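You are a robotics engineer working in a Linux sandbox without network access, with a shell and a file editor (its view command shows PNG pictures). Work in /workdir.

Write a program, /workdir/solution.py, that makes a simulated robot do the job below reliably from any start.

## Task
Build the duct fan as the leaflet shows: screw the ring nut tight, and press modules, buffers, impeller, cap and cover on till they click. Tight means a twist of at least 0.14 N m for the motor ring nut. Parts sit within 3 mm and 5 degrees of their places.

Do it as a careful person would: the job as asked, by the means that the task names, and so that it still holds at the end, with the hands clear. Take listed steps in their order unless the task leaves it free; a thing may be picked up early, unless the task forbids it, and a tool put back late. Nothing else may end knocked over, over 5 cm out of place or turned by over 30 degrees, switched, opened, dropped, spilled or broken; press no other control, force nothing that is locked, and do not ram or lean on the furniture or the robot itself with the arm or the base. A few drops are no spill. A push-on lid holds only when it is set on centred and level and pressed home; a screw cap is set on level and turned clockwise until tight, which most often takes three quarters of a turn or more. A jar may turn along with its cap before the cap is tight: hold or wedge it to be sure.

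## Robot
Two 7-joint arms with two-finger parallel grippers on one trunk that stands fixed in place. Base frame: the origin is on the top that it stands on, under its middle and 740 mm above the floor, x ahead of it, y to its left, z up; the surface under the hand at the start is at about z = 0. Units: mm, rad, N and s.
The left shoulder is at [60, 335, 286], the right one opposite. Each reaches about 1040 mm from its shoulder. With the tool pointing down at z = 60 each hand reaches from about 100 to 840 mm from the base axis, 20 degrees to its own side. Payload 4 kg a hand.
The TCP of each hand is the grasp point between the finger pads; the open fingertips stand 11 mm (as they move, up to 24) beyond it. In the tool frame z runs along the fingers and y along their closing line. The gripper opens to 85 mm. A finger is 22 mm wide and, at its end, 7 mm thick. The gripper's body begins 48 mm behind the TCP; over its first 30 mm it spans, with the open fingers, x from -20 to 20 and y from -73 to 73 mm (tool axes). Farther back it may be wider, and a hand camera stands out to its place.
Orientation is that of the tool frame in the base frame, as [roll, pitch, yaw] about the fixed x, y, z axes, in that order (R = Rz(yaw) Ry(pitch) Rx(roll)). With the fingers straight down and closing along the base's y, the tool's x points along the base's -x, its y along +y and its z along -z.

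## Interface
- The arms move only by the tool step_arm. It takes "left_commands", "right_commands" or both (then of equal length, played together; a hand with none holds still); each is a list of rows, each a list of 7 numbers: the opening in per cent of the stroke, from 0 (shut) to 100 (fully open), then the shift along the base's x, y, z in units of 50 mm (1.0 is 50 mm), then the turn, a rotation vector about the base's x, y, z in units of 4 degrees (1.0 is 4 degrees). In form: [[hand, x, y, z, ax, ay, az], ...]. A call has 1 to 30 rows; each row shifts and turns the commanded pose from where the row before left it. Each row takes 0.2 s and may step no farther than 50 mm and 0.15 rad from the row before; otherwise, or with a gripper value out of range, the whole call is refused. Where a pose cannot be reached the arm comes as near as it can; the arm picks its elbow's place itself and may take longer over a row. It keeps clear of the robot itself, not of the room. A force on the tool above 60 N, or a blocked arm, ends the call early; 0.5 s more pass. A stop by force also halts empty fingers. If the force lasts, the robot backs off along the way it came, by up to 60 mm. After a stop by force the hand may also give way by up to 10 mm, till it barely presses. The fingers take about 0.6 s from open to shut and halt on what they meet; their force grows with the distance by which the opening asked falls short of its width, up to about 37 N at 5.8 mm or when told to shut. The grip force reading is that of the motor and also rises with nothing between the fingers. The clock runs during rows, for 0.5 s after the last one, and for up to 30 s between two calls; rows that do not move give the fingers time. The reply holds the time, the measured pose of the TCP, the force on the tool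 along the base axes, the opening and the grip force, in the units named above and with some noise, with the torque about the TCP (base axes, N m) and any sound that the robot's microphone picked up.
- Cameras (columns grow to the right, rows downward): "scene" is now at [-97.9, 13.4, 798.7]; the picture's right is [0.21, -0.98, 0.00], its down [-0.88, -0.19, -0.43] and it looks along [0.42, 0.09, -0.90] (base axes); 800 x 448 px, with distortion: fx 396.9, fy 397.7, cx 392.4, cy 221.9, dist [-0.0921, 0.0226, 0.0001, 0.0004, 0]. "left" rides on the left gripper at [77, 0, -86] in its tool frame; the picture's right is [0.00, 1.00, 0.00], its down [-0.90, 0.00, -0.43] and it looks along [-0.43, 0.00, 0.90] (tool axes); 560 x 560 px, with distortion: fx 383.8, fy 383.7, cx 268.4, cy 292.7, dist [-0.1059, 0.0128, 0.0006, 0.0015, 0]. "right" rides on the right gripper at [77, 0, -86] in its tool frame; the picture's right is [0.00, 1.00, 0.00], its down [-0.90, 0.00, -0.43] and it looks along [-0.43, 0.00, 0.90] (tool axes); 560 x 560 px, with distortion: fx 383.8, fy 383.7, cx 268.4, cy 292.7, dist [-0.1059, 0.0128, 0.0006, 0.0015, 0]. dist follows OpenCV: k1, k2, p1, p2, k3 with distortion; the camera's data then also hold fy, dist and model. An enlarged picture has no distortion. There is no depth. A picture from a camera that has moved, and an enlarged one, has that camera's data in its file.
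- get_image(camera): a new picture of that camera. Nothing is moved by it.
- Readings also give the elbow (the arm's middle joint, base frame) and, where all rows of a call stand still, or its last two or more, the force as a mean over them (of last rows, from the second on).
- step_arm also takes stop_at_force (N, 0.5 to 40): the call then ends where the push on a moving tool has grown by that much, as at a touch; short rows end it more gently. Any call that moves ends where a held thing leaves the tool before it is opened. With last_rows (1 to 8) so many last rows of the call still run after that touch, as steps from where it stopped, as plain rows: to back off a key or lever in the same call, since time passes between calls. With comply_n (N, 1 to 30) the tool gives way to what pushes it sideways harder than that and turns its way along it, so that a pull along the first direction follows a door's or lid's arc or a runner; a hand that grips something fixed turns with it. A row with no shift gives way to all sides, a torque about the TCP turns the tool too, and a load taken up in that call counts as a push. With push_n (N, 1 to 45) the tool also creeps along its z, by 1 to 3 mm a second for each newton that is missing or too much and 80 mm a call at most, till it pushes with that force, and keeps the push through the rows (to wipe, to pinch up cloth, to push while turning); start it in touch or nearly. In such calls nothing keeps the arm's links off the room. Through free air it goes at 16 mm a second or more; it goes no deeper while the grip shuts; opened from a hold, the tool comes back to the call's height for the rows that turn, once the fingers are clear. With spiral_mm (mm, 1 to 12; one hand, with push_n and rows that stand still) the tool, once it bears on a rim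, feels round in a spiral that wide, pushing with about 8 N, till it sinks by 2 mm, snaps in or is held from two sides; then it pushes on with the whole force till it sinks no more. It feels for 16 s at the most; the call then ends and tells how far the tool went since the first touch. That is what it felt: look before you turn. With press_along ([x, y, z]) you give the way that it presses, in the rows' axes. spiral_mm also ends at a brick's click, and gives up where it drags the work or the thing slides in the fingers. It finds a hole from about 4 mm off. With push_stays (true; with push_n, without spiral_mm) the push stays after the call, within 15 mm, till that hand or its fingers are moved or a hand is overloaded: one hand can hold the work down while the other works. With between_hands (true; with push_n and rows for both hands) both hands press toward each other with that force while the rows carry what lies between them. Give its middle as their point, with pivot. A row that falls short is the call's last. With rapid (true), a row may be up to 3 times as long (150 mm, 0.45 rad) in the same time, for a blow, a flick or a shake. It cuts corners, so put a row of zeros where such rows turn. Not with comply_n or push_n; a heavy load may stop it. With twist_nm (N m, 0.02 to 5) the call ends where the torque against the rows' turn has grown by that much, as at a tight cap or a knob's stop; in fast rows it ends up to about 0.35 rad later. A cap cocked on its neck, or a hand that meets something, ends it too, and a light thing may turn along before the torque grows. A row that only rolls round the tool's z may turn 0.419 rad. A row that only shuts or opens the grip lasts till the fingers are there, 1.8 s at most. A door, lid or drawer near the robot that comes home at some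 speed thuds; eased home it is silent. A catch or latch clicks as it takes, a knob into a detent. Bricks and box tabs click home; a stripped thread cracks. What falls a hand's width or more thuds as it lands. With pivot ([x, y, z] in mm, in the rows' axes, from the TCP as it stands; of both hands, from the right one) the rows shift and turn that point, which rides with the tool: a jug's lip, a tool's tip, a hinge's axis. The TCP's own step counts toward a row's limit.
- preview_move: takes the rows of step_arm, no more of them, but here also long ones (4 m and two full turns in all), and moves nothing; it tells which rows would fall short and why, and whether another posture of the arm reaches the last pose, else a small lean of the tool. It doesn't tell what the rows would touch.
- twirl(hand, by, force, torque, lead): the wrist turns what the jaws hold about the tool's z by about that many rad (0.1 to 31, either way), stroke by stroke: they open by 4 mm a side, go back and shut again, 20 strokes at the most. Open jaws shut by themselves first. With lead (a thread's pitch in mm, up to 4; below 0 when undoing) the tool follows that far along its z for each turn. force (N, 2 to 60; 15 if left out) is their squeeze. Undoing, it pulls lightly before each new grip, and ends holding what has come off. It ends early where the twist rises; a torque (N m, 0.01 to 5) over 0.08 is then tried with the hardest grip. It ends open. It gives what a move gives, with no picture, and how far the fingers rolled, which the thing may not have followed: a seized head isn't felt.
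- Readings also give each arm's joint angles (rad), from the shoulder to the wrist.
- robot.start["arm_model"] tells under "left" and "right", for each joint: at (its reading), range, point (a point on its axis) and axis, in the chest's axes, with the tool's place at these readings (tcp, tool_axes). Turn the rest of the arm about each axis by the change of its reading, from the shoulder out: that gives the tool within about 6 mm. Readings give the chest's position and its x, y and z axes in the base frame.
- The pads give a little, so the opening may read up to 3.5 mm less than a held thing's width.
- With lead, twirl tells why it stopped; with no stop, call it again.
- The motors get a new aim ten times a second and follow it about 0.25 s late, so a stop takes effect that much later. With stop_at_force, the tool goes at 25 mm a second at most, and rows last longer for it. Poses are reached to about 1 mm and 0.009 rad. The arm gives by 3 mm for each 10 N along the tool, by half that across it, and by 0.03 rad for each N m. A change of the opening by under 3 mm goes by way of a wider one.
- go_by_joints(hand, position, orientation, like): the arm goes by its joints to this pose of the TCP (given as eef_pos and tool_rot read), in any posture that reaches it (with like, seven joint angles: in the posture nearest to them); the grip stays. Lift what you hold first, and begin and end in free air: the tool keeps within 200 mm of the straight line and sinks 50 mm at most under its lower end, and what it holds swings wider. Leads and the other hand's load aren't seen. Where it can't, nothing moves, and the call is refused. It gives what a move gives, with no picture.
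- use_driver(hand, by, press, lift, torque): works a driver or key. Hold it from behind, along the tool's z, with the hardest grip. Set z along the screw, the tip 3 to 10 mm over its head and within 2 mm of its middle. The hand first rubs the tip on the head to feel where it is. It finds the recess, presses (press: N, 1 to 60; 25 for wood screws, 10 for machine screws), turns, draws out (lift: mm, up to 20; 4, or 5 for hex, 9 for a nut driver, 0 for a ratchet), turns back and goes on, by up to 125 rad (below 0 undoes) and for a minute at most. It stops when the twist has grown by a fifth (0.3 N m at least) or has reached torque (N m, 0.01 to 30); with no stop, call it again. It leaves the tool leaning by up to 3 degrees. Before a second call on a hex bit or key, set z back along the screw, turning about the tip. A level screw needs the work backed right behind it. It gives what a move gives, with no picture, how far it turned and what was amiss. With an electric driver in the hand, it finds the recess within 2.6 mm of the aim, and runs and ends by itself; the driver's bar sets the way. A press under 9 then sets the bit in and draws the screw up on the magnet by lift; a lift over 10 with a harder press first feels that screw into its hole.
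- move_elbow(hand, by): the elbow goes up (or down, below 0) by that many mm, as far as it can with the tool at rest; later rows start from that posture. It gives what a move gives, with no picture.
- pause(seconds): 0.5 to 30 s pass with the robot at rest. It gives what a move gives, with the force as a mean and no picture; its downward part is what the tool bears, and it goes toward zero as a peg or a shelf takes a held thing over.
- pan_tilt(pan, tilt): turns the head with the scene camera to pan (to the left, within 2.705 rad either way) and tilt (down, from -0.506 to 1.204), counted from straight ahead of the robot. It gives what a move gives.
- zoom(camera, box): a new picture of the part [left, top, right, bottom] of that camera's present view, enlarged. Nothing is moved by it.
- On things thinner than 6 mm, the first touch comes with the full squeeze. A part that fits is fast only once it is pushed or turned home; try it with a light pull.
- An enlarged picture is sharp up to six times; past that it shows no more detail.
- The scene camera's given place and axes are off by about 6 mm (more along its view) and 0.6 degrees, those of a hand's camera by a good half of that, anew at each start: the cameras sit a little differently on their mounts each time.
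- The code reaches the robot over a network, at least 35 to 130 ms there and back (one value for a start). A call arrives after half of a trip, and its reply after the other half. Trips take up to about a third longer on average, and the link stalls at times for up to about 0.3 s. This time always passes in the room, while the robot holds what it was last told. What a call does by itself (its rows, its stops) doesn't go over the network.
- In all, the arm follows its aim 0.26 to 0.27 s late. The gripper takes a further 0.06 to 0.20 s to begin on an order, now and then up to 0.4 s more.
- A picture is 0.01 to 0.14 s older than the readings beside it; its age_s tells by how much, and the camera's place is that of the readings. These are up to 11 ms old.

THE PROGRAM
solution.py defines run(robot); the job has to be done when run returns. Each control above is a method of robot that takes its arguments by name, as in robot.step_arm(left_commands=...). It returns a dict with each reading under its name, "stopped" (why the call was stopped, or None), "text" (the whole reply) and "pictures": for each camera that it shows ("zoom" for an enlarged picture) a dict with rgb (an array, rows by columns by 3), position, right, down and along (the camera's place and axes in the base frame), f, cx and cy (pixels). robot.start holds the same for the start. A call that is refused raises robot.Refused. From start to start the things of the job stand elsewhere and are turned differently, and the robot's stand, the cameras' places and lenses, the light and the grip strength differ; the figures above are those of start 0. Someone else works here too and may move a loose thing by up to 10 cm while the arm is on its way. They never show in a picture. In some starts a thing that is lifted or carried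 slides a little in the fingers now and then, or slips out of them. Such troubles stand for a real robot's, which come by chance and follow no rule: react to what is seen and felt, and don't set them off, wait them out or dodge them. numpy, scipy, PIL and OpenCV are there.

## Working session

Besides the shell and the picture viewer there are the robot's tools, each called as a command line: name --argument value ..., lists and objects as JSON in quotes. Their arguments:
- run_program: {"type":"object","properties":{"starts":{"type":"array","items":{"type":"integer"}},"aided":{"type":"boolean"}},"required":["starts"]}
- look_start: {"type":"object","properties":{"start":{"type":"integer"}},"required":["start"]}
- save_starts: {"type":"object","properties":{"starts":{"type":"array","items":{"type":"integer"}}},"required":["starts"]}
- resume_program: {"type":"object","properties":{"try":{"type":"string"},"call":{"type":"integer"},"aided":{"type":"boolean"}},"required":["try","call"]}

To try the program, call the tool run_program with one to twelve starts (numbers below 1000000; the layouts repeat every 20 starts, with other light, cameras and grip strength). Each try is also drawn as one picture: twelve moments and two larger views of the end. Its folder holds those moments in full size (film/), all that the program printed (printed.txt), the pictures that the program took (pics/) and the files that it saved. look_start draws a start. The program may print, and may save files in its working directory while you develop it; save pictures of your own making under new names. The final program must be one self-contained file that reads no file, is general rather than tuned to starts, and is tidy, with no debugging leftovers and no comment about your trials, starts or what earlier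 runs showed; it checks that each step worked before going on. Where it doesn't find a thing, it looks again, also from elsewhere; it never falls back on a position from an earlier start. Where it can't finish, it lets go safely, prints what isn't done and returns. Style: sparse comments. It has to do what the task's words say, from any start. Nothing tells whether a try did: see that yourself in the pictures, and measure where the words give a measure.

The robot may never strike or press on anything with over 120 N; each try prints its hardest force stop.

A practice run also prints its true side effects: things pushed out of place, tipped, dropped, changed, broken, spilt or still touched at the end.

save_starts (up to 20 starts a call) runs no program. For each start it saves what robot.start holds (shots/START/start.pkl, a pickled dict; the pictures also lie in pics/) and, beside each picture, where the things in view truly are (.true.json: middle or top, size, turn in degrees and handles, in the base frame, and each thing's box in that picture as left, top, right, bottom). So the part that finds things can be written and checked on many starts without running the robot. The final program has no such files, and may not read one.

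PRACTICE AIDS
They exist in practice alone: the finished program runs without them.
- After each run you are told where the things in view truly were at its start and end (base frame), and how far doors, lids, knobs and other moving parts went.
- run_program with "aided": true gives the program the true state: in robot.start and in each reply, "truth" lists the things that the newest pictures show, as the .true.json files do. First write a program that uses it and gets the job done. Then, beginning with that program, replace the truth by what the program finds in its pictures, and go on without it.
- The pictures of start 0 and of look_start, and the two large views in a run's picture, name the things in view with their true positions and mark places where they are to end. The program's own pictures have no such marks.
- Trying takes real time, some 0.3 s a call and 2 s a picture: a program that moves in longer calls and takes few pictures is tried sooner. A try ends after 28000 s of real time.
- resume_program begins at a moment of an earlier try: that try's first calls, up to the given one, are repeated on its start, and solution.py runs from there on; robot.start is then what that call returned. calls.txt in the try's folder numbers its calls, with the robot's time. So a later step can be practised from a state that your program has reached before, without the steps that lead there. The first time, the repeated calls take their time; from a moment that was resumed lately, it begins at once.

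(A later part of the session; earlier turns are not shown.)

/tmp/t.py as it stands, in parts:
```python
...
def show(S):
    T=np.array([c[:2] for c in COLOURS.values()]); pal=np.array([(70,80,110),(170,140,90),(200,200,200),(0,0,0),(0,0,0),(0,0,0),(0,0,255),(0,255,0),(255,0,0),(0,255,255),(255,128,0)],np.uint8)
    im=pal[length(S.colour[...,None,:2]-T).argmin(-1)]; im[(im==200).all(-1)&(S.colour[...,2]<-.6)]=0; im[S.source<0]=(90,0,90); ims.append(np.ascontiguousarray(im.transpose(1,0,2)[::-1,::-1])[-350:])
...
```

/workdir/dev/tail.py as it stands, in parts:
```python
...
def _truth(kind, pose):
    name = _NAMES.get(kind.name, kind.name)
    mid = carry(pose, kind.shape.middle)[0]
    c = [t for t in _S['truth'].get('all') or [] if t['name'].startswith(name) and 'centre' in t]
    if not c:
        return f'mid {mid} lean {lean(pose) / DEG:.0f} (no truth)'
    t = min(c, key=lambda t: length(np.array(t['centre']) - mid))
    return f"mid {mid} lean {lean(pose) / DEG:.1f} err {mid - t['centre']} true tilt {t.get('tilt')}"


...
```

View /workdir/pics/m1.png

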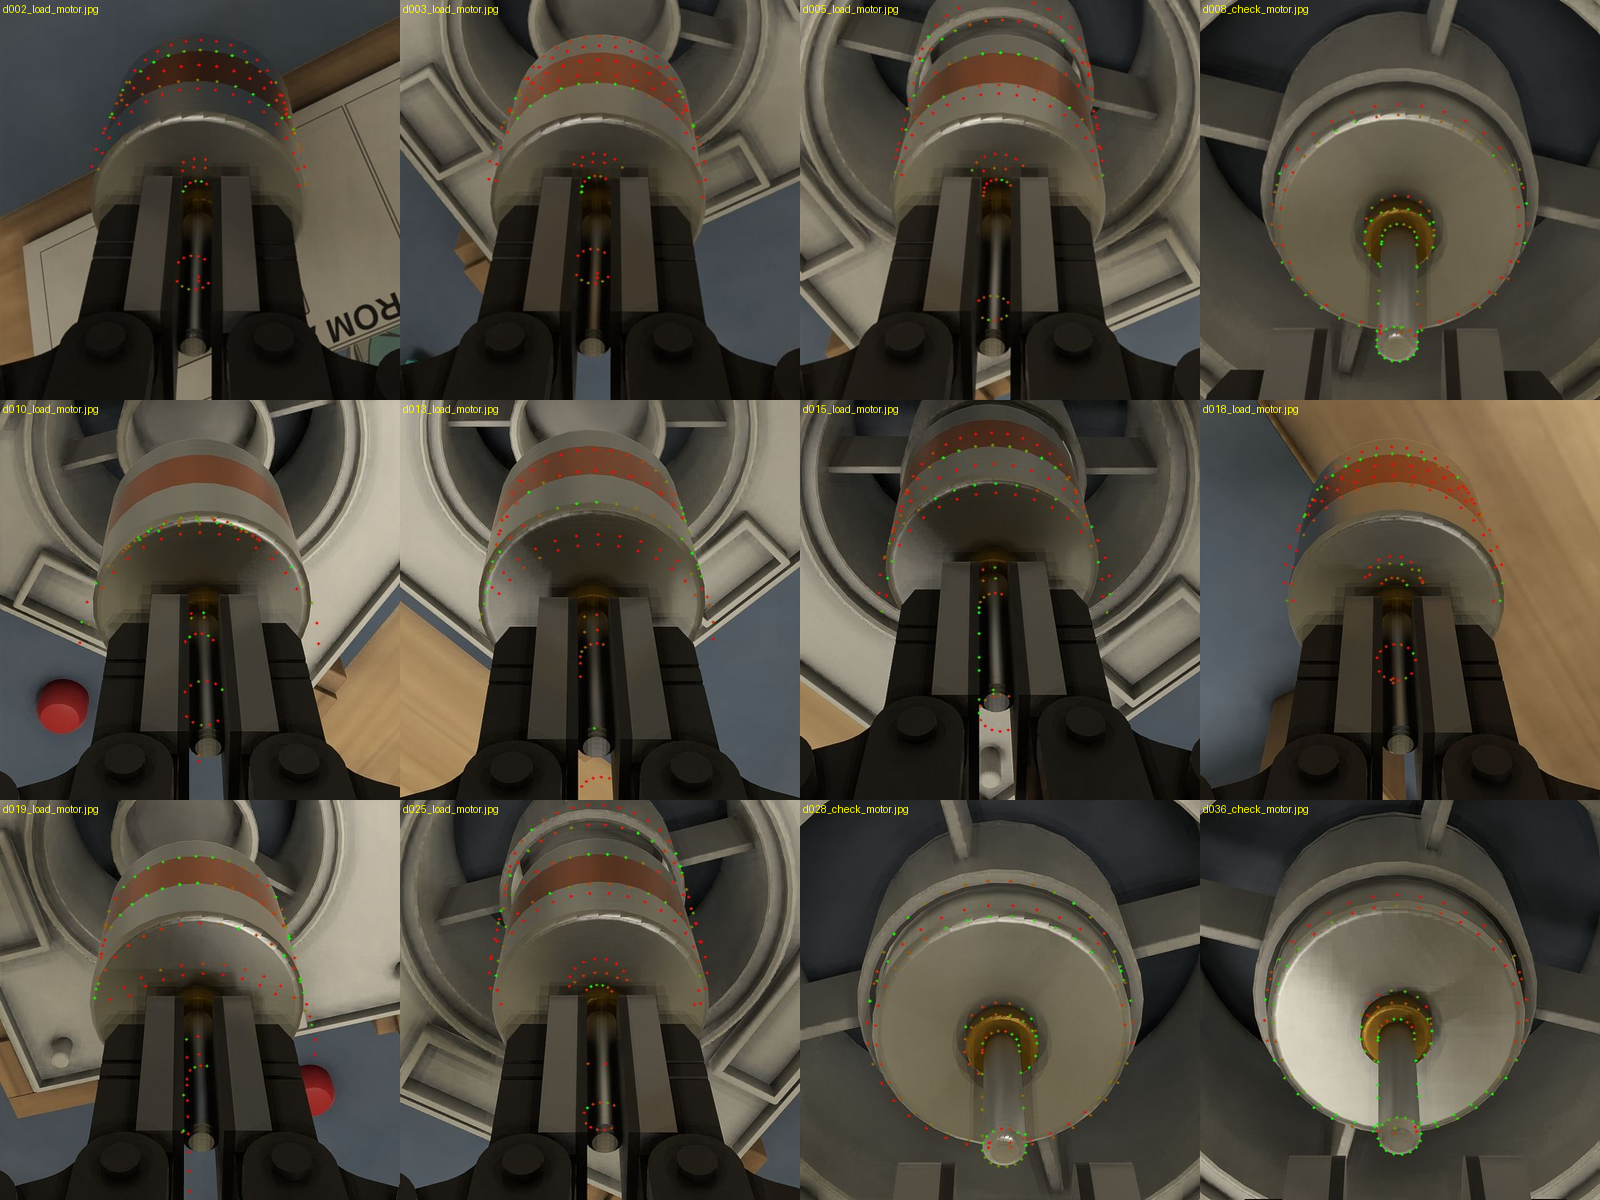

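```bash
cd /workdir; grep -v '\]     ' runs/019_start16/log.txt | grep -v -E 'MEASURE_|AIM|INSERT|CHECK_FIT|INSPECT' | awk '/= ring nut/{f=1} f' | sed -e 's/^\[ *//' -e 's/cpu= *[0-9]*\]//' -e 's/true tilt/tt/' -e 's/  */ /g' | cut -c1-170 | grep -v '= housing True' 
```

```text
337 t= 535.1 FIT_ONE ============================== ring nut
342 t= 546.3 = inspected True right ring nut sup 0.57 ev 124 d055_inspect_ring_nut mid [ 489.69 -339.64 15.6 ] lean 0.0 err [-0.31 0.36 -0.4 ] tt 0
342 t= 546.3 best_grasp 1.2 s
342 t= 546.3 TAKE ring nut right cost 0.4 width 54.5 opening 70.5 tool lean 0 held lean 0 [ 0. 0. 24.43]
353 t= 564.4 = load ring nut sup 0.54 ev 57 d056_load_ring_nut in tool [ 0.65 -0.1 23.39] [ -0.11 0. -60. ] mid [ 488.03 -339.23 122.32] lean 0.3 err [ 0.03 -0.23 0.32] t
356 t= 570.4 = load ring nut sup 0.54 ev 58 d057_load_ring_nut in tool [ 0.68 -0.3 22.95] [ -0.11 0.12 -60. ] mid [324.61 25.67 135.35] lean 0.1 err [-0.39 0.67 1.35] tt 
364 t= 578.8 = load ring nut sup 0.53 ev 56 d059_load_ring_nut in tool [ 1.13 -0.14 22.91] [ -0.23 0.39 -60. ] mid [324.2 27.19 100.88] lean 0.3 err [0.2 0.19 0.88] tt 1
373 t= 590.5 SCREW 
439 t= 690.3 = check ring nut clicked False sup 0.54 ev 49 d062_check_ring_nut [-0.44 -0.87 -0.88] 0.5 mid [324.11 24.51 71.24] lean 0.4 err [-0.89 -0.49 -0.76] tt 0
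439 t= 690.3 FIT_ONE ============================== terminal block
445 t= 700.6 = inspected True right terminal block sup 0.71 ev 141 d063_inspect_terminal_block mid [ 482.12 -420.24 20.4 ] lean 0.0 err [ 0.12 0.76 -0.6 ] tt 0
445 t= 700.6 best_grasp 0.9 s
445 t= 700.6 TAKE terminal block right cost 0.6 width 18 opening 34 tool lean 0 held lean 0 [ 0. 0. 34.05]
458 t= 720.0 = load terminal block sup 0.67 ev 59 d064_load_terminal_block in tool [ 0.55 -0.16 32.85] [-0.47 0.82 0.75] mid [ 483.25 -421.04 128.15] lean 0.8 err [0.25 0
461 t= 725.8 = load terminal block sup 0.67 ev 58 d065_load_terminal_block in tool [ 0.78 -0.38 33.11] [-0.67 0.92 0.22] mid [391.71 25.88 139.19] lean 0.3 err [0.71 1.88
467 t= 732.5 = load terminal block sup 0.57 ev 42 d067_load_terminal_block in tool [ 0.62 -0.36 33.09] [-0.67 0.97 0.23] mid [393.23 25.84 100.92] lean 0.4 err [ 0.23 1.8
479 t= 744.2 = check terminal block clicked True sup 0.62 ev 49 d070_check_terminal_block [-0.05 -0.02 0.31] 0.2 mid [392.6 26.01 80.25] lean 0.2 err [0.6 1.01 0.25] tt 0
479 t= 744.2 FIT_ONE ============================== humidity module
484 t= 752.8 = inspected True right humidity module sup 0.71 ev 160 d071_inspect_humidity_module mid [ 566.6 -359.97 17.47] lean 21.5 err [0.6 0.03 0.47] tt 21
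484 t= 752.8 best_grasp 0.6 s
484 t= 752.8 TAKE humidity module right cost 2.1 width 18 opening 34 tool lean 22 held lean 0 [ 0. 0. 34.05]
494 t= 773.6 = load humidity module sup 0.66 ev 62 d072_load_humidity_module in tool [-1.5 -1.06 33.86] [-0.04 1.92 0.5 ] mid [ 565.98 -358.14 132.78] lean 19.9 err [-1.0
497 t= 779.6 = load humidity module sup 0.56 ev 44 d073_load_humidity_module in tool [-1.06 -1.05 33.84] [-0.04 1.83 0.51] mid [325.69 -41.12 139.96] lean 0.1 err [-2.31 
502 t= 785.1 = load humidity module sup 0.59 ev 49 d075_load_humidity_module in tool [-1.02 -1.07 33.8 ] [-0.04 1.78 0.49] mid [324.52 -41.33 99.09] lean 0.0 err [-1.48 0
520 t= 803.2 = check humidity module clicked True sup 0.75 ev 75 d078_check_humidity_module [ 0.83 -0.02 -0.23] 0.2 mid [324.88 -41.33 79.52] lean 0.2 err [-1.12 0.67 -0.
520 t= 803.2 FIT_ONE ============================== timer module
525 t= 810.0 = inspected True right timer module sup 0.82 ev 160 d079_inspect_timer_module mid [ 327.88 -168.31 20.35] lean 0.0 err [-0.12 0.69 -0.65] tt 0
525 t= 810.0 best_grasp 0.7 s
525 t= 810.0 TAKE timer module right cost 2.4 width 18 opening 34 tool lean 0 held lean 0 [ 0. -0. 34.05]
534 t= 825.8 = load timer module sup 0.56 ev 35 d080_load_timer_module in tool [ 0.76 -0. 33.65] [ 0.24 0. 179.99] mid [ 327.72 -168.52 126.7 ] lean 0.1 err [-0.28 0.48 0
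537 t= 831.5 = load timer module sup 0.72 ev 59 d081_load_timer_module in tool [-0.13 -1.33 33.67] [ 0.29 -0.04 179.82] mid [323.94 93.99 139.98] lean 0.1 err [-1.06 0.99
545 t= 840.2 = load timer module sup 0.57 ev 38 d083_load_timer_module in tool [-0.06 -1.32 33.64] [ 0.29 -0.05 179.84] mid [324.44 91.98 100.21] lean 0.1 err [-0.56 1.98
559 t= 853.5 = check timer module clicked True sup 0.73 ev 59 d086_check_timer_module [0.04 0.08 0.36] 0.3 mid [324.53 92.73 80.48] lean 0.3 err [-0.47 0.73 0.48] tt 0
559 t= 853.5 FIT_ONE ============================== rubber buffer
564 t= 860.8 = inspected True right rubber buffer sup 0.74 ev 120 d087_inspect_rubber_buffer mid [ 241.04 -248.11 16.9 ] lean 0.0 err [ 0.04 0.89 -0.1 ] tt 0
564 t= 860.8 best_grasp 1.7 s
564 t= 860.8 TAKE rubber buffer right cost 8.1 width 18 opening 34 tool lean 32 held lean 32 [ 6.36 -0. 29.23]
577 t= 882.5 = load rubber buffer sup 0.81 ev 52 d088_load_rubber_buffer in tool [ 3.87 -1.12 30.27] [ -43.36 5.62 -159.55] mid [ 237.29 -248.57 123.39] lean 1.6 err [-3.
577 t= 882.5 PUT_ASIDE 
586 t= 900.7 = inspected True right rubber buffer sup 0.83 ev 141 d089_inspect_rubber_buffer mid [ 477.26 -327.36 16.9 ] lean 0.0 err [-0.74 0.64 -0.1 ] tt 0
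586 t= 900.7 best_grasp 2.1 s
586 t= 900.7 TAKE rubber buffer right cost 0.3 width 18 opening 34 tool lean 0 held lean 0 [ 0. -0. 31.05]
599 t= 921.0 = load rubber buffer sup 0.71 ev 45 d090_load_rubber_buffer in tool [-1.85 -1.35 31.62] [ 2.55 0.74 149.99] mid [ 476.79 -324.3 123.37] lean 2.2 err [-2.21 2
601 t= 924.5 = load rubber buffer sup 0.68 ev 43 d091_load_rubber_buffer in tool [-0.8 -0.89 31.07] [ -1.41 -0.47 150.01] mid [260.52 -39.75 137.07] lean 3.2 err [-1.48 -
608 t= 932.4 = load rubber buffer sup 0.59 ev 33 d093_load_rubber_buffer in tool [-1.19 -0.9 31.04] [ -1.4 -0.46 150.01] mid [259.65 -40.01 100.24] lean 0.0 err [-1.35 -1
624 t= 954.9 = check rubber buffer clicked True sup 0.68 ev 39 d096_check_rubber_buffer [-0.45 0.15 -0.03] 0.1 mid [257.64 -41.35 76.44] lean 0.1 err [-0.36 0.65 0.44] tt
624 t= 954.9 FIT_ONE ============================== rubber buffer
628 t= 962.6 = inspected True right rubber buffer sup 0.84 ev 149 d097_inspect_rubber_buffer mid [ 373.98 -364.38 16.9 ] lean 0.0 err [-0.02 0.62 -0.1 ] tt 0
628 t= 962.6 best_grasp 1.8 s
628 t= 962.6 TAKE rubber buffer right cost 2.1 width 18 opening 34 tool lean 0 held lean 0 [ 0. -0. 31.05]
641 t= 982.1 = load rubber buffer sup 0.76 ev 52 d098_load_rubber_buffer in tool [ 0.21 -1.06 32.3 ] [ -3.77 -0.01 -179.96] mid [ 371.8 -363.48 120.39] lean 2.2 err [-2.2
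643 t= 987.5 = load rubber buffer sup 0.72 ev 48 d099_load_rubber_buffer in tool [ 0.28 -0.07 32.56] [ 4.05 -0.02 179.95] mid [390.42 -39.66 136.26] lean 0.1 err [ 1.42 -
649 t= 994.1 = load rubber buffer sup 0.59 ev 33 d101_load_rubber_buffer in tool [ 0.79 -0.11 32.57] [ 4.04 -0.02 179.95] mid [389.53 -41.83 102.03] lean 0.1 err [ 1.53 -
661 t=1011.1 = check rubber buffer clicked True sup 0.72 ev 43 d104_check_rubber_buffer [-0.46 -0.11 -0.01] 0.1 mid [391.48 -41.97 76.24] lean 0.1 err [0.48 0.03 0.24] tt
661 t=1011.1 FIT_ONE ============================== rubber buffer
666 t=1020.1 = inspected True right rubber buffer sup 0.75 ev 120 d105_inspect_rubber_buffer mid [ 250.19 -410.81 16.9 ] lean 0.0 err [ 0.19 0.19 -0.1 ] tt 0
666 t=1020.1 best_grasp 1.9 s
666 t=1020.1 TAKE rubber buffer right cost 8.0 width 18 opening 34 tool lean 32 held lean 32 [ 6.36 -0. 29.23]
679 t=1041.5 = load rubber buffer sup 0.70 ev 40 d106_load_rubber_buffer in tool [ 4.07 -1.11 30.12] [ 46.72 -0.51 173.27] mid [ 247.91 -408.64 123.35] lean 1.7 err [-3.0
679 t=1041.5 PUT_ASIDE 
688 t=1059.1 = inspected True right rubber buffer sup 0.75 ev 124 d107_inspect_rubber_buffer mid [ 429.02 -497.97 7.9 ] lean 0.0 err [ 0.02 1.03 -0.1 ] tt 0
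688 t=1059.1 best_grasp 1.4 s
688 t=1059.1 TAKE rubber buffer right cost 0.4 width 18 opening 34 tool lean 0 held lean 0 [ 0. 0. 31.05]
701 t=1078.8 = load rubber buffer sup 0.79 ev 50 d108_load_rubber_buffer in tool [-0.16 -0.61 31.01] [ 1.09 -0.87 -105. ] mid [ 427.87 -500.35 124.49] lean 1.0 err [-1.13
704 t=1085.3 = load rubber buffer sup 0.70 ev 39 d109_load_rubber_buffer in tool [-0.88 0.07 32.5 ] [ -2.18 1.62 -104.98] mid [393.14 91.3 133.97] lean 3.7 err [ 2.14 0.3
712 t=1093.7 = load rubber buffer sup 0.56 ev 25 d111_load_rubber_buffer in tool [-1.27 0.04 32.47] [ -2.19 1.62 -104.98] mid [391.61 90.52 100.49] lean 0.2 err [ 2.61 0.
728 t=1117.5 = check rubber buffer clicked True sup 0.77 ev 49 d114_check_rubber_buffer [-0.13 -0.43 -0.03] 0.1 mid [392.56 90.7 76.06] lean 0.1 err [ 0.56 -0.3 0.06] tt 
728 t=1117.5 FIT_ONE ============================== rubber buffer
733 t=1131.1 = inspected True right rubber buffer sup 0.78 ev 128 d115_inspect_rubber_buffer mid [ 427. -404.55 16.9 ] lean 0.0 err [-0. 0.45 -0.1 ] tt 0
733 t=1131.1 best_grasp 1.6 s
733 t=1131.1 TAKE rubber buffer right cost 0.5 width 18 opening 34 tool lean 0 held lean 0 [ 0. 0. 31.05]
743 t=1147.2 = load rubber buffer sup 0.73 ev 51 d116_load_rubber_buffer in tool [-1.22 -0.65 32.06] [ 3.15 0.69 165.01] mid [ 425.95 -403.45 122.14] lean 2.0 err [-2.05 
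746 t=1154.4 = load rubber buffer sup 0.56 ev 30 d117_load_rubber_buffer in tool [-1.02 -0.7 32.07] [ 3.17 0.7 165.01] mid [260.47 91.38 136.1 ] lean 0.1 err [-2.53 2.38 
754 t=1162.9 = load rubber buffer sup 0.63 ev 38 d119_load_rubber_buffer in tool [-1.12 -0.68 32.07] [ 3.23 0.7 165.01] mid [259.89 92. 101.3 ] lean 0.1 err [-2.11 2. -1.
772 t=1190.7 = check rubber buffer clicked True sup 0.77 ev 63 d122_check_rubber_buffer [-0.05 -0.04 0.53] 0.2 mid [258.81 91.76 77.26] lean 0.2 err [-0.19 0.76 1.26] tt 
772 t=1190.7 FIT_ONE ============================== impeller
778 t=1199.7 = inspected True right impeller sup 0.65 ev 144 d123_inspect_impeller mid [ 465.05 -197.1 21.05] lean 0.0 err [0.05 0.9 0.05] tt 0
778 t=1199.7 best_grasp 0.8 s
778 t=1199.7 TAKE impeller right cost 0.2 width 39.5 opening 55.5 tool lean 0 held lean 0 [ 0. -0. 37.35]
789 t=1216.5 = load impeller sup 0.60 ev 49 d124_load_impeller in tool [ 1.49 -0.8 37.09] [ 0.74 0.03 149.76] mid [ 465.54 -197.65 126.05] lean 0.2 err [-0.46 0.35 1.05] 
792 t=1220.9 = load impeller sup 0.63 ev 53 d125_load_impeller in tool [ 1.29 -1.05 37.41] [ 0.68 -0.18 149.76] mid [324.79 25.55 140.14] lean 0.3 err [-0.21 1.55 0.14] t
800 t=1227.8 = load impeller sup 0.58 ev 44 d127_load_impeller in tool [ 1.76 -1.06 37.44] [ 0.69 -0.18 149.74] mid [323.68 24.89 138.4 ] lean 0.2 err [-0.32 0.89 0.4 ] t
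814 t=1244.9 = check impeller clicked True sup 0.53 ev 39 d130_check_impeller [-0.08 -0.3 -0.05] 0.2 mid [325.41 25.79 92.66] lean 0.2 err [0.41 0.79 0.66] tt 0
814 t=1244.9 FIT_ONE ============================== shaft cap
819 t=1255.5 = inspected True left shaft cap sup 0.70 ev 130 d131_inspect_shaft_cap mid [302.36 185.51 16. ] lean 0.0 err [-0.64 -0.49 -1. ] tt 0
819 t=1255.5 best_grasp 0.6 s
819 t=1255.5 TAKE shaft cap left cost 3.9 width 24 opening 40 tool lean 0 held lean 0 [ 0. -0. 27.77]
832 t=1273.4 = load shaft cap sup 0.54 ev 33 d132_load_shaft_cap in tool [ 0.61 1.06 28.37] [ -0.81 -0.63 105. ] mid [299.55 187.56 121.13] lean 0.7 err [-1.45 0.56 -1.87
834 t=1275.5 = load shaft cap sup 0.48 ev 27 d133_load_shaft_cap in tool [ 0.35 0.57 27.85] [ -5.28 -4.22 104.96] mid [325.81 25.74 134.43] lean 5.1 err [-1.19 -0.26 -0.5
835 t=1275.5 aim TROUBLE the shaft cap has slid in the fingers
835 t=1275.5 insert TROUBLE the shaft cap has slid in the fingers
835 t=1275.5 PRINT shaft cap: the shaft cap has slid in the fingers
835 t=1275.5 PUT_ASIDE 
844 t=1293.4 = inspected True left shaft cap sup 0.64 ev 109 d135_inspect_shaft_cap mid [ 177.37 -147.62 7. ] lean 0.0 err [-0.63 0.38 -1. ] tt 0
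844 t=1293.4 best_grasp 0.2 s
844 t=1293.4 TAKE shaft cap left cost 0.7 width 24 opening 40 tool lean 0 held lean 0 [ 0. 0. 27.77]
857 t=1311.8 = load shaft cap sup 0.52 ev 30 d136_load_shaft_cap in tool [-0.34 0.01 27.78] [-0. -0.03 -0. ] mid [ 177.49 -146.67 121.72] lean 0.2 err [ 0.49 0.33 -1.28] 
859 t=1314.1 = load shaft cap sup 0.55 ev 35 d137_load_shaft_cap in tool [-0.27 -0.03 27.78] [-0. -0.03 -0. ] mid [324.46 25.45 135.32] lean 0.0 err [ 0.46 0.45 -0.68] tt
866 t=1319.7 = load shaft cap sup 0.62 ev 44 d139_load_shaft_cap in tool [ 0.15 0.15 27.37] [ 0.01 -0.11 0. ] mid [324.76 24.93 132.63] lean 0.3 err [-0.24 -0.07 -1.37] t
884 t=1339.2 = check shaft cap clicked True sup 0.66 ev 58 d142_check_shaft_cap [ 0.01 -0.2 0.65] 0.2 mid [325.41 25.2 110.86] lean 0.1 err [ 0.41 0.2 -1.14] tt 0
884 t=1339.2 FIT_ONE ============================== air guide ring
890 t=1349.2 = inspected True left air guide ring sup 0.68 ev 160 d143_inspect_air_guide_ring mid [504.26 278.08 27.5 ] lean 0.0 err [-0.74 0.08 -0.5 ] tt 0
890 t=1349.2 best_grasp 1.0 s
890 t=1349.2 TAKE air guide ring left cost 0.6 width 3.5 opening 22 tool lean 0 held lean 0 [ 0. -48.8 52.11]
903 t=1367.6 = load air guide ring sup 0.54 ev 35 d144_load_air_guide_ring in tool [ -0.93 -48.14 52.34] [ 0.14 -0.78 135. ] mid [502.67 279.62 133.06] lean 0.1 err [-1.3
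906 t=1372.5 = load air guide ring sup 0.57 ev 40 d145_load_air_guide_ring in tool [ -0.28 -48.14 52.3 ] [ 0.42 -0.63 135. ] mid [324.74 25.11 145.79] lean 0.1 err [-0.26
910 t=1376.9 = load air guide ring sup 0.74 ev 65 d147_load_air_guide_ring in tool [ -0.36 -47.62 52.12] [ 0.14 -0.12 135.01] mid [325.42 25.8 103.28] lean 0.6 err [-0.58
928 t=1395.5 = check air guide ring clicked False sup 0.65 ev 42 d150_check_air_guide_ring [0.1 0.07 1.52] 0.4 mid [325.38 25.67 87.26] lean 0.5 err [-0.62 0.67 0.26] tt 
928 t=1395.5 FIT_ONE ============================== cover
932 t=1402.1 = inspected True left cover sup 0.73 ev 154 d151_inspect_cover mid [325.28 434.16 44. ] lean 0.0 err [-0.72 0.16 -1. ] tt 0
939 t=1413.2 best_grasp 1.0 s
939 t=1413.2 TAKE cover left cost 6.9 width 44 opening 60 tool lean 16 held lean 16 [17.92 -0. 79.22]
950 t=1431.5 = load cover sup 0.58 ev 35 d154_load_cover in tool [17.5 0.16 79.59] [ 25.15 -0.14 177.86] mid [324.84 432.76 149.37] lean 0.1 err [-1.16 -0.24 -0.63] tt 0
950 t=1431.5 PUT_ASIDE 
959 t=1448.6 = inspected True left cover sup 0.68 ev 136 d155_inspect_cover mid [376.04 324.5 44. ] lean 0.0 err [-0.96 0.5 -1. ] tt 0
966 t=1460.6 best_grasp 0.7 s
966 t=1460.6 TAKE cover left cost 6.7 width 44 opening 60 tool lean 8 held lean 8 [ 9.05 -0. 81.1 ]
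980 t=1482.1 = load cover sup 0.57 ev 37 d158_load_cover in tool [ 9.39 0.04 81.22] [ 11.67 1.56 164.5 ] mid [376.09 322.14 148.36] lean 0.1 err [-0.91 -0.86 -0.64] tt 0
980 t=1482.1 PUT_ASIDE 
989 t=1500.1 = inspected True left cover sup 0.66 ev 127 d159_inspect_cover mid [375.5 325.14 44. ] lean 0.0 err [-0.5 0.14 -1. ] tt 0
996 t=1511.8 best_grasp 1.1 s
996 t=1511.8 TAKE cover left cost 6.9 width 44 opening 60 tool lean 16 held lean 16 [17.92 0. 79.22]
1006 t=1530.2 = load cover sup 0.57 ev 33 d162_load_cover in tool [18.77 0.24 78.84] [10.43 13.7 74.43] mid [374.61 325.46 149.63] lean 0.3 err [-0.39 0.46 -0.37] tt 0
1006 t=1530.2 PUT_ASIDE 
1015 t=1548.2 = inspected True left cover sup 0.64 ev 121 d163_inspect_cover mid [374.29 324.77 44. ] lean 0.0 err [-0.71 -0.23 -1. ] tt 0
1022 t=1561.8 best_grasp 1.0 s
1022 t=1561.8 TAKE cover left cost 7.4 width 44 opening 60 tool lean 8 held lean 8 [-9.05 0. 81.1 ]
1035 t=1587.0 = load cover sup 0.62 ev 33 d166_load_cover in tool [-9.43 -0.35 80.99] [ 8.49 -4.62 -119.73] mid [374.85 323.09 148.78] lean 0.2 err [ 0.85 -0.91 -1.22] tt
1035 t=1587.0 PUT_ASIDE 
1048 t=1615.7 = inspected True left cover sup 0.46 ev 117 d167_inspect_cover mid [374.42 324.02 44. ] lean 0.0 err [-0.58 0.02 -1. ] tt 0
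1055 t=1630.2 best_grasp 1.3 s
1055 t=1630.2 TAKE cover left cost 7.5 width 44 opening 60 tool lean 8 held lean 8 [-9.05 0. 81.1 ]
1068 t=1655.3 = load cover sup 0.71 ev 43 d170_load_cover in tool [-9.59 0.39 81.31] [-0.15 -8.2 0.52] mid [374.82 325.41 149.65] lean 0.1 err [-0.18 0.41 -1.35] tt 0
1068 t=1655.3 PUT_ASIDE 
1077 t=1675.5 = inspected True left cover sup 0.70 ev 145 d171_inspect_cover mid [374.37 323.69 44. ] lean 0.0 err [-0.63 -0.31 -1. ] tt 0
1084 t=1688.3 best_grasp 1.0 s
1084 t=1688.3 TAKE cover right cost 7.7 width 44 opening 60 tool lean 16 held lean 16 [17.92 0. 79.22]
1095 t=1705.6 = load cover sup 0.68 ev 39 d174_load_cover in tool [18.06 0. 78.69] [ -6.29 15.31 -44.67] mid [374.5 325.03 150.88] lean 0.3 err [ 0.5 0.03 -0.12] tt 0
1095 t=1705.6 PUT_ASIDE 
1105 t=1730.6 = inspected True right cover sup 0.75 ev 160 d175_inspect_cover mid [ 375.1 -274.06 44. ] lean 0.0 err [ 0.1 0.94 -1. ] tt 0
1113 t=1743.5 best_grasp 1.0 s
1113 t=1743.5 TAKE cover right cost 2.5 width 44 opening 60 tool lean 0 held lean 0 [ 0. -0. 81.74]
1123 t=1758.3 = load cover sup 0.74 ev 48 d178_load_cover in tool [-0.68 -0.85 80.37] [ 0.17 0.08 -134.72] mid [ 373.58 -274.23 152.13] lean 0.0 err [-0.42 0.77 0.13] tt 
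1126 t=1763.3 = load cover sup 0.64 ev 36 d179_load_cover in tool [-0.9 -0.1 80.45] [ 0.13 0.14 -134.64] mid [325.22 26.12 162.95] lean 0.2 err [ 0.22 0.12 -0.05] tt 0
1127 t=1763.3 = housing False right sup 0.00 ev -1 d180_housing [329.07 25.78 1.48] [-0.02 0.03 -0.28] [[325.0, 25.0, 44.0]]
1134 t=1772.5 = load cover sup 0.56 ev 28 d181_load_cover in tool [-0.49 -0.2 80.33] [ 0.21 0.12 -134.76] mid [324.87 24.41 121.87] lean 0.1 err [-0.13 0.41 -0.13] tt 0
1135 t=1772.5 = housing False right sup 0.00 ev -1 d182_housing [327.75 26.49 1.08] [-0.02 0.03 -0.28] [[325.0, 25.0, 44.0]]
1147 t=1787.4 = housing False right sup 0.00 ev -1 d183_housing [327.63 24.31 1.63] [-0.02 0.03 -0.28] [[325.0, 25.0, 44.0]]
1148 t=1787.4 = check cover clicked True sup 0.78 ev 60 d184_check_cover [-0.18 -0.21 0.46] 0.1 mid [325.07 25.44 103.97] lean 0.1 err [ 0.07 0.44 -0.03] tt 0
1149 t=1793.2 PRINT The fan is built.
```

```bash
cd /workdir; cat > dev/show.sh <<'E'
#!/bin/bash
# show.sh rundir from to : compact call log
awk -v a=$2 -v b=$3 '{n=substr($0,2,4)+0} n>=a&&n<=b' $1/log.txt | grep -v -E '\] +zoom |MEASURE_|\] AIM|\] INSERT|CHECK_FIT|\] INSPECT' | sed -e 's/^\[ *//' -e 's/cpu= *[0-9]*\]//' -e "s/'rows': //" -e "s/[{}']//g" -e 's/step_arm //' -e 's/r \[-*0\. *-*0\. *-*0\. *\]//' -e 's/true tilt/tt/' -e 's/  */ /g' -e 's/hand: [a-z]*, position: //' | cut -c1-${4:-260}
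E
chmod +x dev/show.sh; dev/show.sh runs/019_start16 36 67; echo; dev/show.sh runs/019_start16 364 439 215 | awk 'NR<18 || NR>52'
```

```text
36 t= 70.3 = inspected True right motor sup 0.61 ev 137 d001_inspect_motor mid [505.68 -46.66 48.25] lean 0.0 err [-0.32 0.34 -0.75] tt 0
36 t= 70.3 best_grasp 7.0 s
36 t= 70.3 TAKE motor right cost 1.5 width 6 opening 22 tool lean 0 held lean 0 [-6. 0. 75.16]
37 t= 79.0 right 1 open 22 d [0. 0. 0.] -> pos [ 459.2 -112.2 141.4] F [0.4 0.1 0.6] Tz 0.0 open 22.4 q7 -0.087 right joints allow a turn about the tools z of: [3.491, -4.712]
38 t= 86.0 go_by_joints right [ 366. -130. 306.] -> pos [ 365.6 -130.4 305.6] F [-0.5 0.4 0.2] Tz 0.03 open 22.4 q7 2.04 
39 t= 88.1 go_by_joints right [500. -44. 139.] -> pos [500.6 -43.5 138.4] F [0.6 0.9 0.3] Tz 0.01 open 22.4 q7 2.019 
40 t= 89.9 right stop_at_force: 5, 6 open 22 d [ -0.11 -0.16 -21.02] r [-0.11 -0.14 0. ] -> pos [500.9 -42.6 116.8] F [ 0.7 -0.2 -0.3] Tz 0.02 open 22.4 q7 2.014 right joints allow a turn about the tools z of: [5.934, -1.745]
42 t= 91.0 right 2 open 22 d [ 0.16 -1.26 0.59] r [-0.04 -0.04 0. ] -> pos [500.9 -44. 118.2] F [-0.3 -0.2 -0.2] Tz 0.01 open 22.4 q7 2.016 right joints allow a turn about the tools z of: [5.934, -1.745]
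43 t= 93.4 right stop_at_force: 4, 9 open 22 d [ 0.16 0.14 -34.04] r [-0.1 -0.01 0. ] -> pos [500.7 -44.8 84.2] F [ 0.1 -0.9 -0.2] Tz -0.01 open 22.4 q7 2.004 right joints allow a turn about the tools z of: [5.934, -1.745]
44 t= 94.4 right 1 open 0 d [0. 0. 0.] -> pos [502.1 -44.7 84.3] F [-0.3 0.6 -0.4] Tz -0.01 open 6.0 q7 2.004 right joints allow a turn about the tools z of: [5.934, -1.745]
45 t= 96.0 right 5 open 0 d [ 0. 0. 106.01] r [ 0. -0. -0.] -> pos [500.5 -45.6 189.8] F [-0.5 0.8 -2.5] Tz -0.01 open 6.0 q7 2.019 right joints allow a turn about the tools z of: [5.934, -1.745]
46 t= 96.0 = load motor sup 0.37 ev 11 d002_load_motor in tool [-5.24 0.04 75.17] [ -0.05 0.15 -30. ] mid [505.25 -48.36 153.9 ] lean 0.1 err [ 0.25 -0.36 -0.1 ] tt 0
47 t= 98.4 go_by_joints right [320. 28. 204.] -> pos [319.6 28.1 204.1] F [ 0.4 0.4 -2.9] Tz -0.04 open 6.0 q7 1.651 
48 t= 98.4 = load motor sup 0.45 ev 24 d003_load_motor in tool [-5.29 0.1 75.15] [ -0.09 0.27 -30. ] mid [324.49 25.31 168.22] lean 0.1 err [ 0.49 -0.69 0.22] tt 0
49 t= 98.4 = housing True right sup 0.58 ev 138 d004_housing [325.04 25.17 0.5 ] [ 0. -0.01 -0.11] [[325.0, 25.0, 44.0]]
50 t= 100.7 right 2 open 0 d [ 0.5 -0.16 0. ] r [ 0.04 -0.09 -0.11] -> pos [320. 27.8 204. ] F [ 0.6 -0.1 -1.7] Tz 0.02 open 6.0 q7 1.651 right joints allow a turn about the tools z of: [5.76, -2.443]
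51 t= 103.9 right stop_at_force: 4, 13 open 0 d [ 0.1 0.14 -50.38] r [ 0.04 -0.09 -0.11] -> pos [319.5 28.7 152.9] F [-0.5 -0.1 -3.2] Tz 0.01 open 6.0 q7 1.632 right joints allow a turn about the tools z of: [5.76, -2.443]
52 t= 103.9 = load motor sup 0.55 ev 38 d005_load_motor in tool [-4.57 0.07 75.16] [ -0.06 0.15 -30. ] mid [323.66 26.25 117.01] lean 0.1 err [-0.34 0.25 0.01] tt 0
53 t= 103.9 = housing True right sup 0.59 ev 145 d006_housing [324.85 25.02 0.31] [ 0.01 -0.02 -0.12] [[325.0, 25.0, 44.0]]
54 t= 106.1 right 2 open 0 d [ 1.17 -1.34 0. ] r [0.11 0.01 0.4 ] -> pos [322. 26.4 153. ] F [ 0.3 0.2 -3. ] Tz -0.01 open 6.0 q7 1.648 right joints allow a turn about the tools z of: [5.76, -2.443]
55 t= 107.1 right 2 open 0 d [-1.33 0.96 -0.1 ] r [ 0.11 0.01 -0.12] -> pos [320.4 27.7 152.9] F [ 0.7 0. -2.2] Tz -0.01 open 6.0 q7 1.644 right joints allow a turn about the tools z of: [5.76, -2.443]
56 t= 108.1 right 2 open 0 d [ 0.27 -0.34 0. ] r [ 0.11 0.01 -0.17] -> pos [320.1 27.5 153.2] F [ 0.5 0.1 -2.6] Tz -0.04 open 6.0 q7 1.634 right joints allow a turn about the tools z of: [5.76, -2.443]
57 t= 109.1 right 2 open 0 d [ 0.57 -0.14 -0.3 ] r [-0.47 0.41 0.28] -> pos [320.3 27.4 152.2] F [ 0.5 -0.3 -2.4] Tz 0.03 open 6.0 q7 1.644 right joints allow a turn about the tools z of: [5.76, -2.443]
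58 t= 110.1 right 2 open 0 d [ 0.37 -0.04 0.7 ] r [ 0.05 -0.09 -0.23] -> pos [321.3 26.3 154.1] F [-0.2 0.1 -3.1] Tz 0.01 open 6.0 q7 1.641 right joints allow a turn about the tools z of: [5.76, -2.443]
59 t= 111.2 right stop_at_force: 4, 3 open 0 d [ -0.63 1.06 -11.64] r [ 0.05 -0.09 0.29] -> pos [321.4 28.5 142.2] F [ 0.1 0.7 -2.2] Tz 0.03 open 6.0 q7 1.642 right joints allow a turn about the tools z of: [5.76, -2.443]
60 t= 112.2 right 2 open 0 d [-0.73 -1.14 0.26] r [ 0.05 -0.09 -0.23] -> pos [320.3 27.2 142.3] F [ 0.1 -0.3 -2.3] Tz 0.01 open 6.0 q7 1.642 right joints allow a turn about the tools z of: [5.76, -2.443]
61 t= 113.2 right 2 open 0 d [0.37 0.16 0.16] r [ 0.05 -0.09 -0.23] -> pos [320.8 27.3 142.2] F [-0.2 -0.4 -2.4] Tz 0.01 open 6.0 q7 1.627 right joints allow a turn about the tools z of: [5.76, -2.443]
62 t= 118.8 right stop_at_force: 4, 25 open 0 d [ 0. 0. -36.77] r [ 0. 0. -0.] -> pos [320.6 27.6 108.1] F [-0.4 -0.5 -2.7] Tz 0.02 open 6.0 q7 1.63 STOP stopped in row 25 (right hand): the force on the tool changed by as much as was asked; the commanded pose 
63 t= 120.6 right push_n: 5, 6 open 0 d [0. 0. 0.] -> pos [320.8 27.9 108.1] F [-0.7 0.1 2.7] Tz -0.05 open 6.0 q7 1.63 right joints allow a turn about the tools z of: [5.76, -2.443]
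64 t= 122.0 right 1 open 14 d [0. 0. 0.] -> pos [320.7 27.7 108.1] F [ 0.3 -0.1 -0.3] Tz 0.02 open 13.9 q7 1.63 right joints allow a turn about the tools z of: [5.76, -2.443]
65 t= 123.2 right 3 open 14 d [ 0. 0. 47.67] r [ 0. 0. -0.] -> pos [319.3 27. 154. ] F [ 0.1 0.2 -0.3] Tz 0.01 open 13.9 q7 1.628 right joints allow a turn about the tools z of: [5.76, -2.443]
66 t= 123.2 = housing True right sup 0.61 ev 145 d007_housing [325.18 25.05 0.28] [ 0.02 -0.02 -0.1 ] [[325.0, 25.0, 44.0]]
67 t= 123.2 check_fit TROUBLE the motor is not home
67 t= 123.2 = check motor clicked False sup 0.47 ev 23 d008_check_motor [-1.5 0.91 2.53] 0.1 mid [323.59 25.85 75.06] lean 0.2 err [-1.41 0.85 2.06] tt 0
67 t= 123.2 insert TROUBLE the motor is not home
67 t= 123.2 PRINT motor: the motor is not home

364 t= 578.8 = load ring nut sup 0.53 ev 56 d059_load_ring_nut in tool [ 1.13 -0.14 22.91] [ -0.23 0.39 -60. ] mid [324.2 27.19 100.88] lean 0.3 err [0.2 0.19 0.88] tt 1
365 t= 578.8 = housing True right sup 0.58 ev 111 d060_housing [325.65 26.02 0.51] [ 0.03 -0.03 -0.15] [[326.0, 26.0, 44.0]]
366 t= 580.9 right 2 open 0 d [ 1.5 -1.19 0. ] r [-0.06 0.29 0.15] -> pos [327.3 25.6 117.5] F [ 0. -0.9 -0.3] Tz -0.02 open 54.7 q7 1.143 right joints allow a turn about the tools z of: [5.236, -2.967]
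367 t= 581.9 right 2 open 0 d [-1.1 -0.39 -0.3 ] r [-0.1 -0.21 0.16] -> pos [325.8 24.3 117.1] F [ 0.2 0.3 -0.1] Tz -0.01 open 54.7 q7 1.148 right joints allow a turn about the tools z of: [5.236, -2.967]
368 t= 582.9 right 2 open 0 d [0.4 0.91 0.1 ] r [-0.15 -0.24 -0.36] -> pos [326.8 24.9 117.7] F [-0.5 -1.1 0.5] Tz 0.02 open 54.7 q7 1.134 right joints allow a turn about the tools z of: [5.236, -2.967]
369 t= 583.9 right 2 open 0 d [-0.6 0.31 -0.5 ] r [-0.16 0.23 0.15] -> pos [325.8 25. 116.2] F [ 0.2 -0.1 -0.3] Tz -0.01 open 54.7 q7 1.131 right joints allow a turn about the tools z of: [5.236, -2.967]
370 t= 585.6 right 2 open 0 d [0.4 0.21 1. ] r [-0.06 0.29 0.15] -> pos [326.5 26. 117.8] F [-0.3 -0.2 0.3] Tz -0.01 open 54.7 q7 1.141 right joints allow a turn about the tools z of: [5.236, -2.967]
371 t= 586.8 right stop_at_force: 4, 3 open 0 d [ -0.3 -0.79 -11.37] r [ 0.42 -0.31 -0.24] -> pos [327.4 25.2 105.5] F [-0.1 0.2 -0.4] Tz 0.03 open 54.7 q7 1.14 right joints allow a turn about the tools z of: [5.236
372 t= 587.9 right 2 open 0 d [-1.2 0.01 0.93] r [-0.04 -0.31 0.27] -> pos [326.3 25.1 106.3] F [-1. -0.7 -0.4] Tz 0.0 open 54.7 q7 1.152 right joints allow a turn about the tools z of: [5.236, -2.967]
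373 t= 590.5 right stop_at_force: 4, 14 open 0 d [ 0. 0. -20.87] -> pos [325.9 25. 94. ] F [0.3 0.9 0. ] Tz 0.04 open 54.7 q7 1.15 STOP stopped in row 10 (right hand): the force on the tool changed by as much as was
373 t= 590.5 SCREW 
374 t= 593.5 right twist_nm: 0.28, 10 open 0 d [0. 0. 0.] r [ 0. 0. -171.89] -> pos [325.7 24.8 93.6] F [-2.2 0. -3.7] Tz 0.02 open 54.7 q7 -1.04 right joints allow a turn about the tools z of: [2.269, -5.934]
375 t= 595.3 right 1 open 64 d [0. 0. 0.] -> pos [325.7 24.7 93.6] F [-0.3 -0.6 -0.2] Tz -0.01 open 65.1 q7 -1.038 right joints allow a turn about the tools z of: [2.269, -5.934]
376 t= 598.9 right 10 open 64 d [0. 0. 0.] r [ 0. 0. 174.06] -> pos [324.9 25. 94.5] F [ 0.8 -0.2 0.1] Tz -0.01 open 65.1 q7 0.545 right joints allow a turn about the tools z of: [5.236, -2.967]
377 t= 599.8 right 2 open 64 d [ 0.72 0.98 -1.02] r [0.38 0.48 0. ] -> pos [325.9 25.8 93. ] F [-0.2 0.1 0.3] Tz 0.0 open 65.1 q7 0.555 right joints allow a turn about the tools z of: [5.236, -2.967]
378 t= 600.8 right 2 open 64 d [-0.28 0.18 0.48] r [-0.15 0.02 0. ] -> pos [325.8 25.8 93.1] F [ 0.2 0.7 -0.1] Tz 0.02 open 65.1 q7 0.555 right joints allow a turn about the tools z of: [5.236, -2.967]
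379 t= 602.5 right 1 open 0 d [0. 0. 0.] -> pos [324.5 26.2 93.1] F [-3.2 -0.5 0.7] Tz -0.01 open 54.9 q7 0.555 right joints allow a turn about the tools z of: [5.236, -2.967]
415 t= 660.3 right 2 open 64 d [-0.78 0.88 -0.07] r [-0.12 0.41 0.34] -> pos [325.9 26.6 92.2] F [-0.5 0.4 -0.4] Tz -0.03 open 64.9 q7 1.395 right joints allow a turn about the tools z of: [5.76, -2.443]
416 t= 661.3 right 2 open 64 d [-0.28 -0.62 -0.57] r [ 0.38 -0.1 -0.17] -> pos [325.8 26.2 91.9] F [-0.3 -0.1 0.1] Tz 0.02 open 64.9 q7 1.398 right joints allow a turn about the tools z of: [5.76, -2.443]
417 t= 663.2 right 1 open 0 d [0. 0. 0.] -> pos [325.8 25.8 91.7] F [-0.6 -1.6 -0.2] Tz 0.01 open 55.0 q7 1.4 right joints allow a turn about the tools z of: [5.76, -2.443]
418 t= 666.4 right twist_nm: 0.28, 11 open 0 d [0. 0. 0.] r [ 0. 0. -189.08] -> pos [325.5 25.8 91.2] F [ 0.1 -2.4 0.7] Tz 0.06 open 55.0 q7 -0.899 right joints allow a turn about the tools z of: [2.443, -5.76]
419 t= 667.6 right 1 open 64 d [0. 0. 0.] -> pos [325.8 25.9 91.7] F [-0.9 -0.5 -0.3] Tz -0.01 open 65.4 q7 -0.908 right joints allow a turn about the tools z of: [2.443, -5.76]
420 t= 670.3 right 10 open 64 d [0. 0. 0.] r [ 0. 0. 166.62] -> pos [325.8 27.4 92.3] F [ 0.4 -1.1 -0.1] Tz -0.01 open 65.4 q7 0.742 right joints allow a turn about the tools z of: [5.236, -2.793]
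421 t= 671.3 right 2 open 64 d [-0.18 -1.42 -1.22] r [-0.19 0.26 -0. ] -> pos [325.8 24.1 90.3] F [-0.2 0.5 -0.1] Tz 0.0 open 65.4 q7 0.74 right joints allow a turn about the tools z of: [5.236, -2.793]
422 t= 672.3 right 2 open 64 d [-0.18 1.88 0.78] r [-0.05 0.07 0.29] -> pos [324.8 26.5 91.7] F [ 0. -0.6 0.4] Tz 0.01 open 65.4 q7 0.749 right joints allow a turn about the tools z of: [5.236, -2.793]
423 t= 673.3 right 2 open 64 d [ 0.82 -0.52 -0.62] r [-0.05 -0.43 0.29] -> pos [325.9 26.5 90.8] F [ 0.1 -0.6 0.3] Tz 0.04 open 65.4 q7 0.747 right joints allow a turn about the tools z of: [5.411, -2.793]
424 t= 674.3 right 2 open 64 d [-0.28 -0.52 0.28] r [-0.05 0.07 -0.17] -> pos [325.8 25.3 91. ] F [ 0. -0.2 -0.3] Tz 0.0 open 65.4 q7 0.747 right joints allow a turn about the tools z of: [5.236, -2.793]
425 t= 675.3 right 2 open 64 d [-0.18 0.68 0.08] r [-0.05 0.07 -0.17] -> pos [325.2 25.7 90.6] F [ 0.4 0.1 -0.3] Tz 0.01 open 65.4 q7 0.737 right joints allow a turn about the tools z of: [5.236, -2.793]
426 t= 677.0 right 1 open 0 d [0. 0. 0.] -> pos [325.1 25.7 90.9] F [ 0.2 0.3 -0.3] Tz -0.02 open 54.9 q7 0.737 right joints allow a turn about the tools z of: [5.236, -2.793]
427 t= 679.8 right twist_nm: 0.28, 27 open 0 d [0. 0. 0.] r [ 0. 0. -154.7] -> pos [325.4 25.3 90.6] F [-1.1 -0.2 0.5] Tz -0.3 open 54.9 q7 -0.016 STOP stopped in row 11 (right hand): the torque grew by the amount a
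428 t= 680.8 right 1 open 64 d [0. 0. 0.] -> pos [325.5 25.3 90.6] F [-0.2 0.5 -0.4] Tz 0.01 open 64.7 q7 -0.007 right joints allow a turn about the tools z of: [4.363, -3.665]
429 t= 681.7 right 2 open 64 d [0.12 0.68 0.3 ] r [-0.03 -0.09 -0. ] -> pos [326.3 26.3 90.6] F [-0.2 -0.6 0.2] Tz 0.0 open 64.7 q7 -0.007 right joints allow a turn about the tools z of: [4.363, -3.665]
430 t= 682.7 right 2 open 64 d [-0.68 -0.32 0.3 ] r [-0.03 -0.09 -0. ] -> pos [325.1 25.1 91.7] F [ 0. 0.1 -0.9] Tz -0.04 open 64.7 q7 -0.007 right joints allow a turn about the tools z of: [4.363, -3.665]
431 t= 683.7 right 2 open 64 d [ 0.52 0.88 -0.8 ] r [-0.03 -0.09 -0. ] -> pos [325.3 26.2 90.5] F [-0.3 -0.1 -0.2] Tz -0.03 open 64.7 q7 -0.009 right joints allow a turn about the tools z of: [4.363, -3.665]
432 t= 684.7 right 2 open 64 d [ 0.32 -0.22 0.4 ] r [-0.03 -0.09 -0. ] -> pos [326. 26.1 91.5] F [0.1 0.8 0.5] Tz 0.01 open 64.7 q7 -0.016 right joints allow a turn about the tools z of: [4.363, -3.665]
433 t= 685.7 right 2 open 64 d [-0.38 -0.12 -0.6 ] r [-0.02 0.29 0. ] -> pos [325.6 25.9 90.5] F [ 0. 0.1 -0.2] Tz -0.04 open 64.7 q7 -0.007 right joints allow a turn about the tools z of: [4.363, -3.665]
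434 t= 687.4 right 1 open 0 d [0. 0. 0.] -> pos [325.5 26. 90.5] F [ 0.5 0.5 -0.8] Tz 0.02 open 54.7 q7 -0.009 right joints allow a turn about the tools z of: [4.363, -3.665]
435 t= 688.3 right twist_nm: 0.28, 19 open 0 d [0. 0. 0.] r [ 0. 0. -108.86] -> pos [325.4 25.9 90.5] F [ 1.2 -0.6 1. ] Tz -0.2 open 54.7 q7 -0.054 STOP stopped in row 2 (right hand): the torque grew by the amount a
436 t= 689.3 right 1 open 63 d [0. 0. 0.] -> pos [325.4 25.9 90.5] F [ 0.1 -0.5 -1.4] Tz 0.04 open 62.8 q7 -0.045 right joints allow a turn about the tools z of: [4.363, -3.84]
437 t= 690.3 right 2 open 63 d [ 0. 0. 42.6] r [ 0. 0. -0.] -> pos [325. 27. 132.5] F [ 0.4 -0.2 -0.2] Tz -0.06 open 62.8 q7 -0.012 right joints allow a turn about the tools z of: [4.363, -3.84]
438 t= 690.3 = housing True right sup 0.60 ev 147 d061_housing [324.54 25.38 0.52] [ 0.03 -0.03 0.37] [[325.0, 25.0, 44.0]]
439 t= 690.3 = check ring nut clicked False sup 0.54 ev 49 d062_check_ring_nut [-0.44 -0.87 -0.88] 0.5 mid [324.11 24.51 71.24] lean 0.4 err [-0.89 -0.49 -0.76] tt 0
439 t= 690.3 FIT_ONE ============================== terminal block
```

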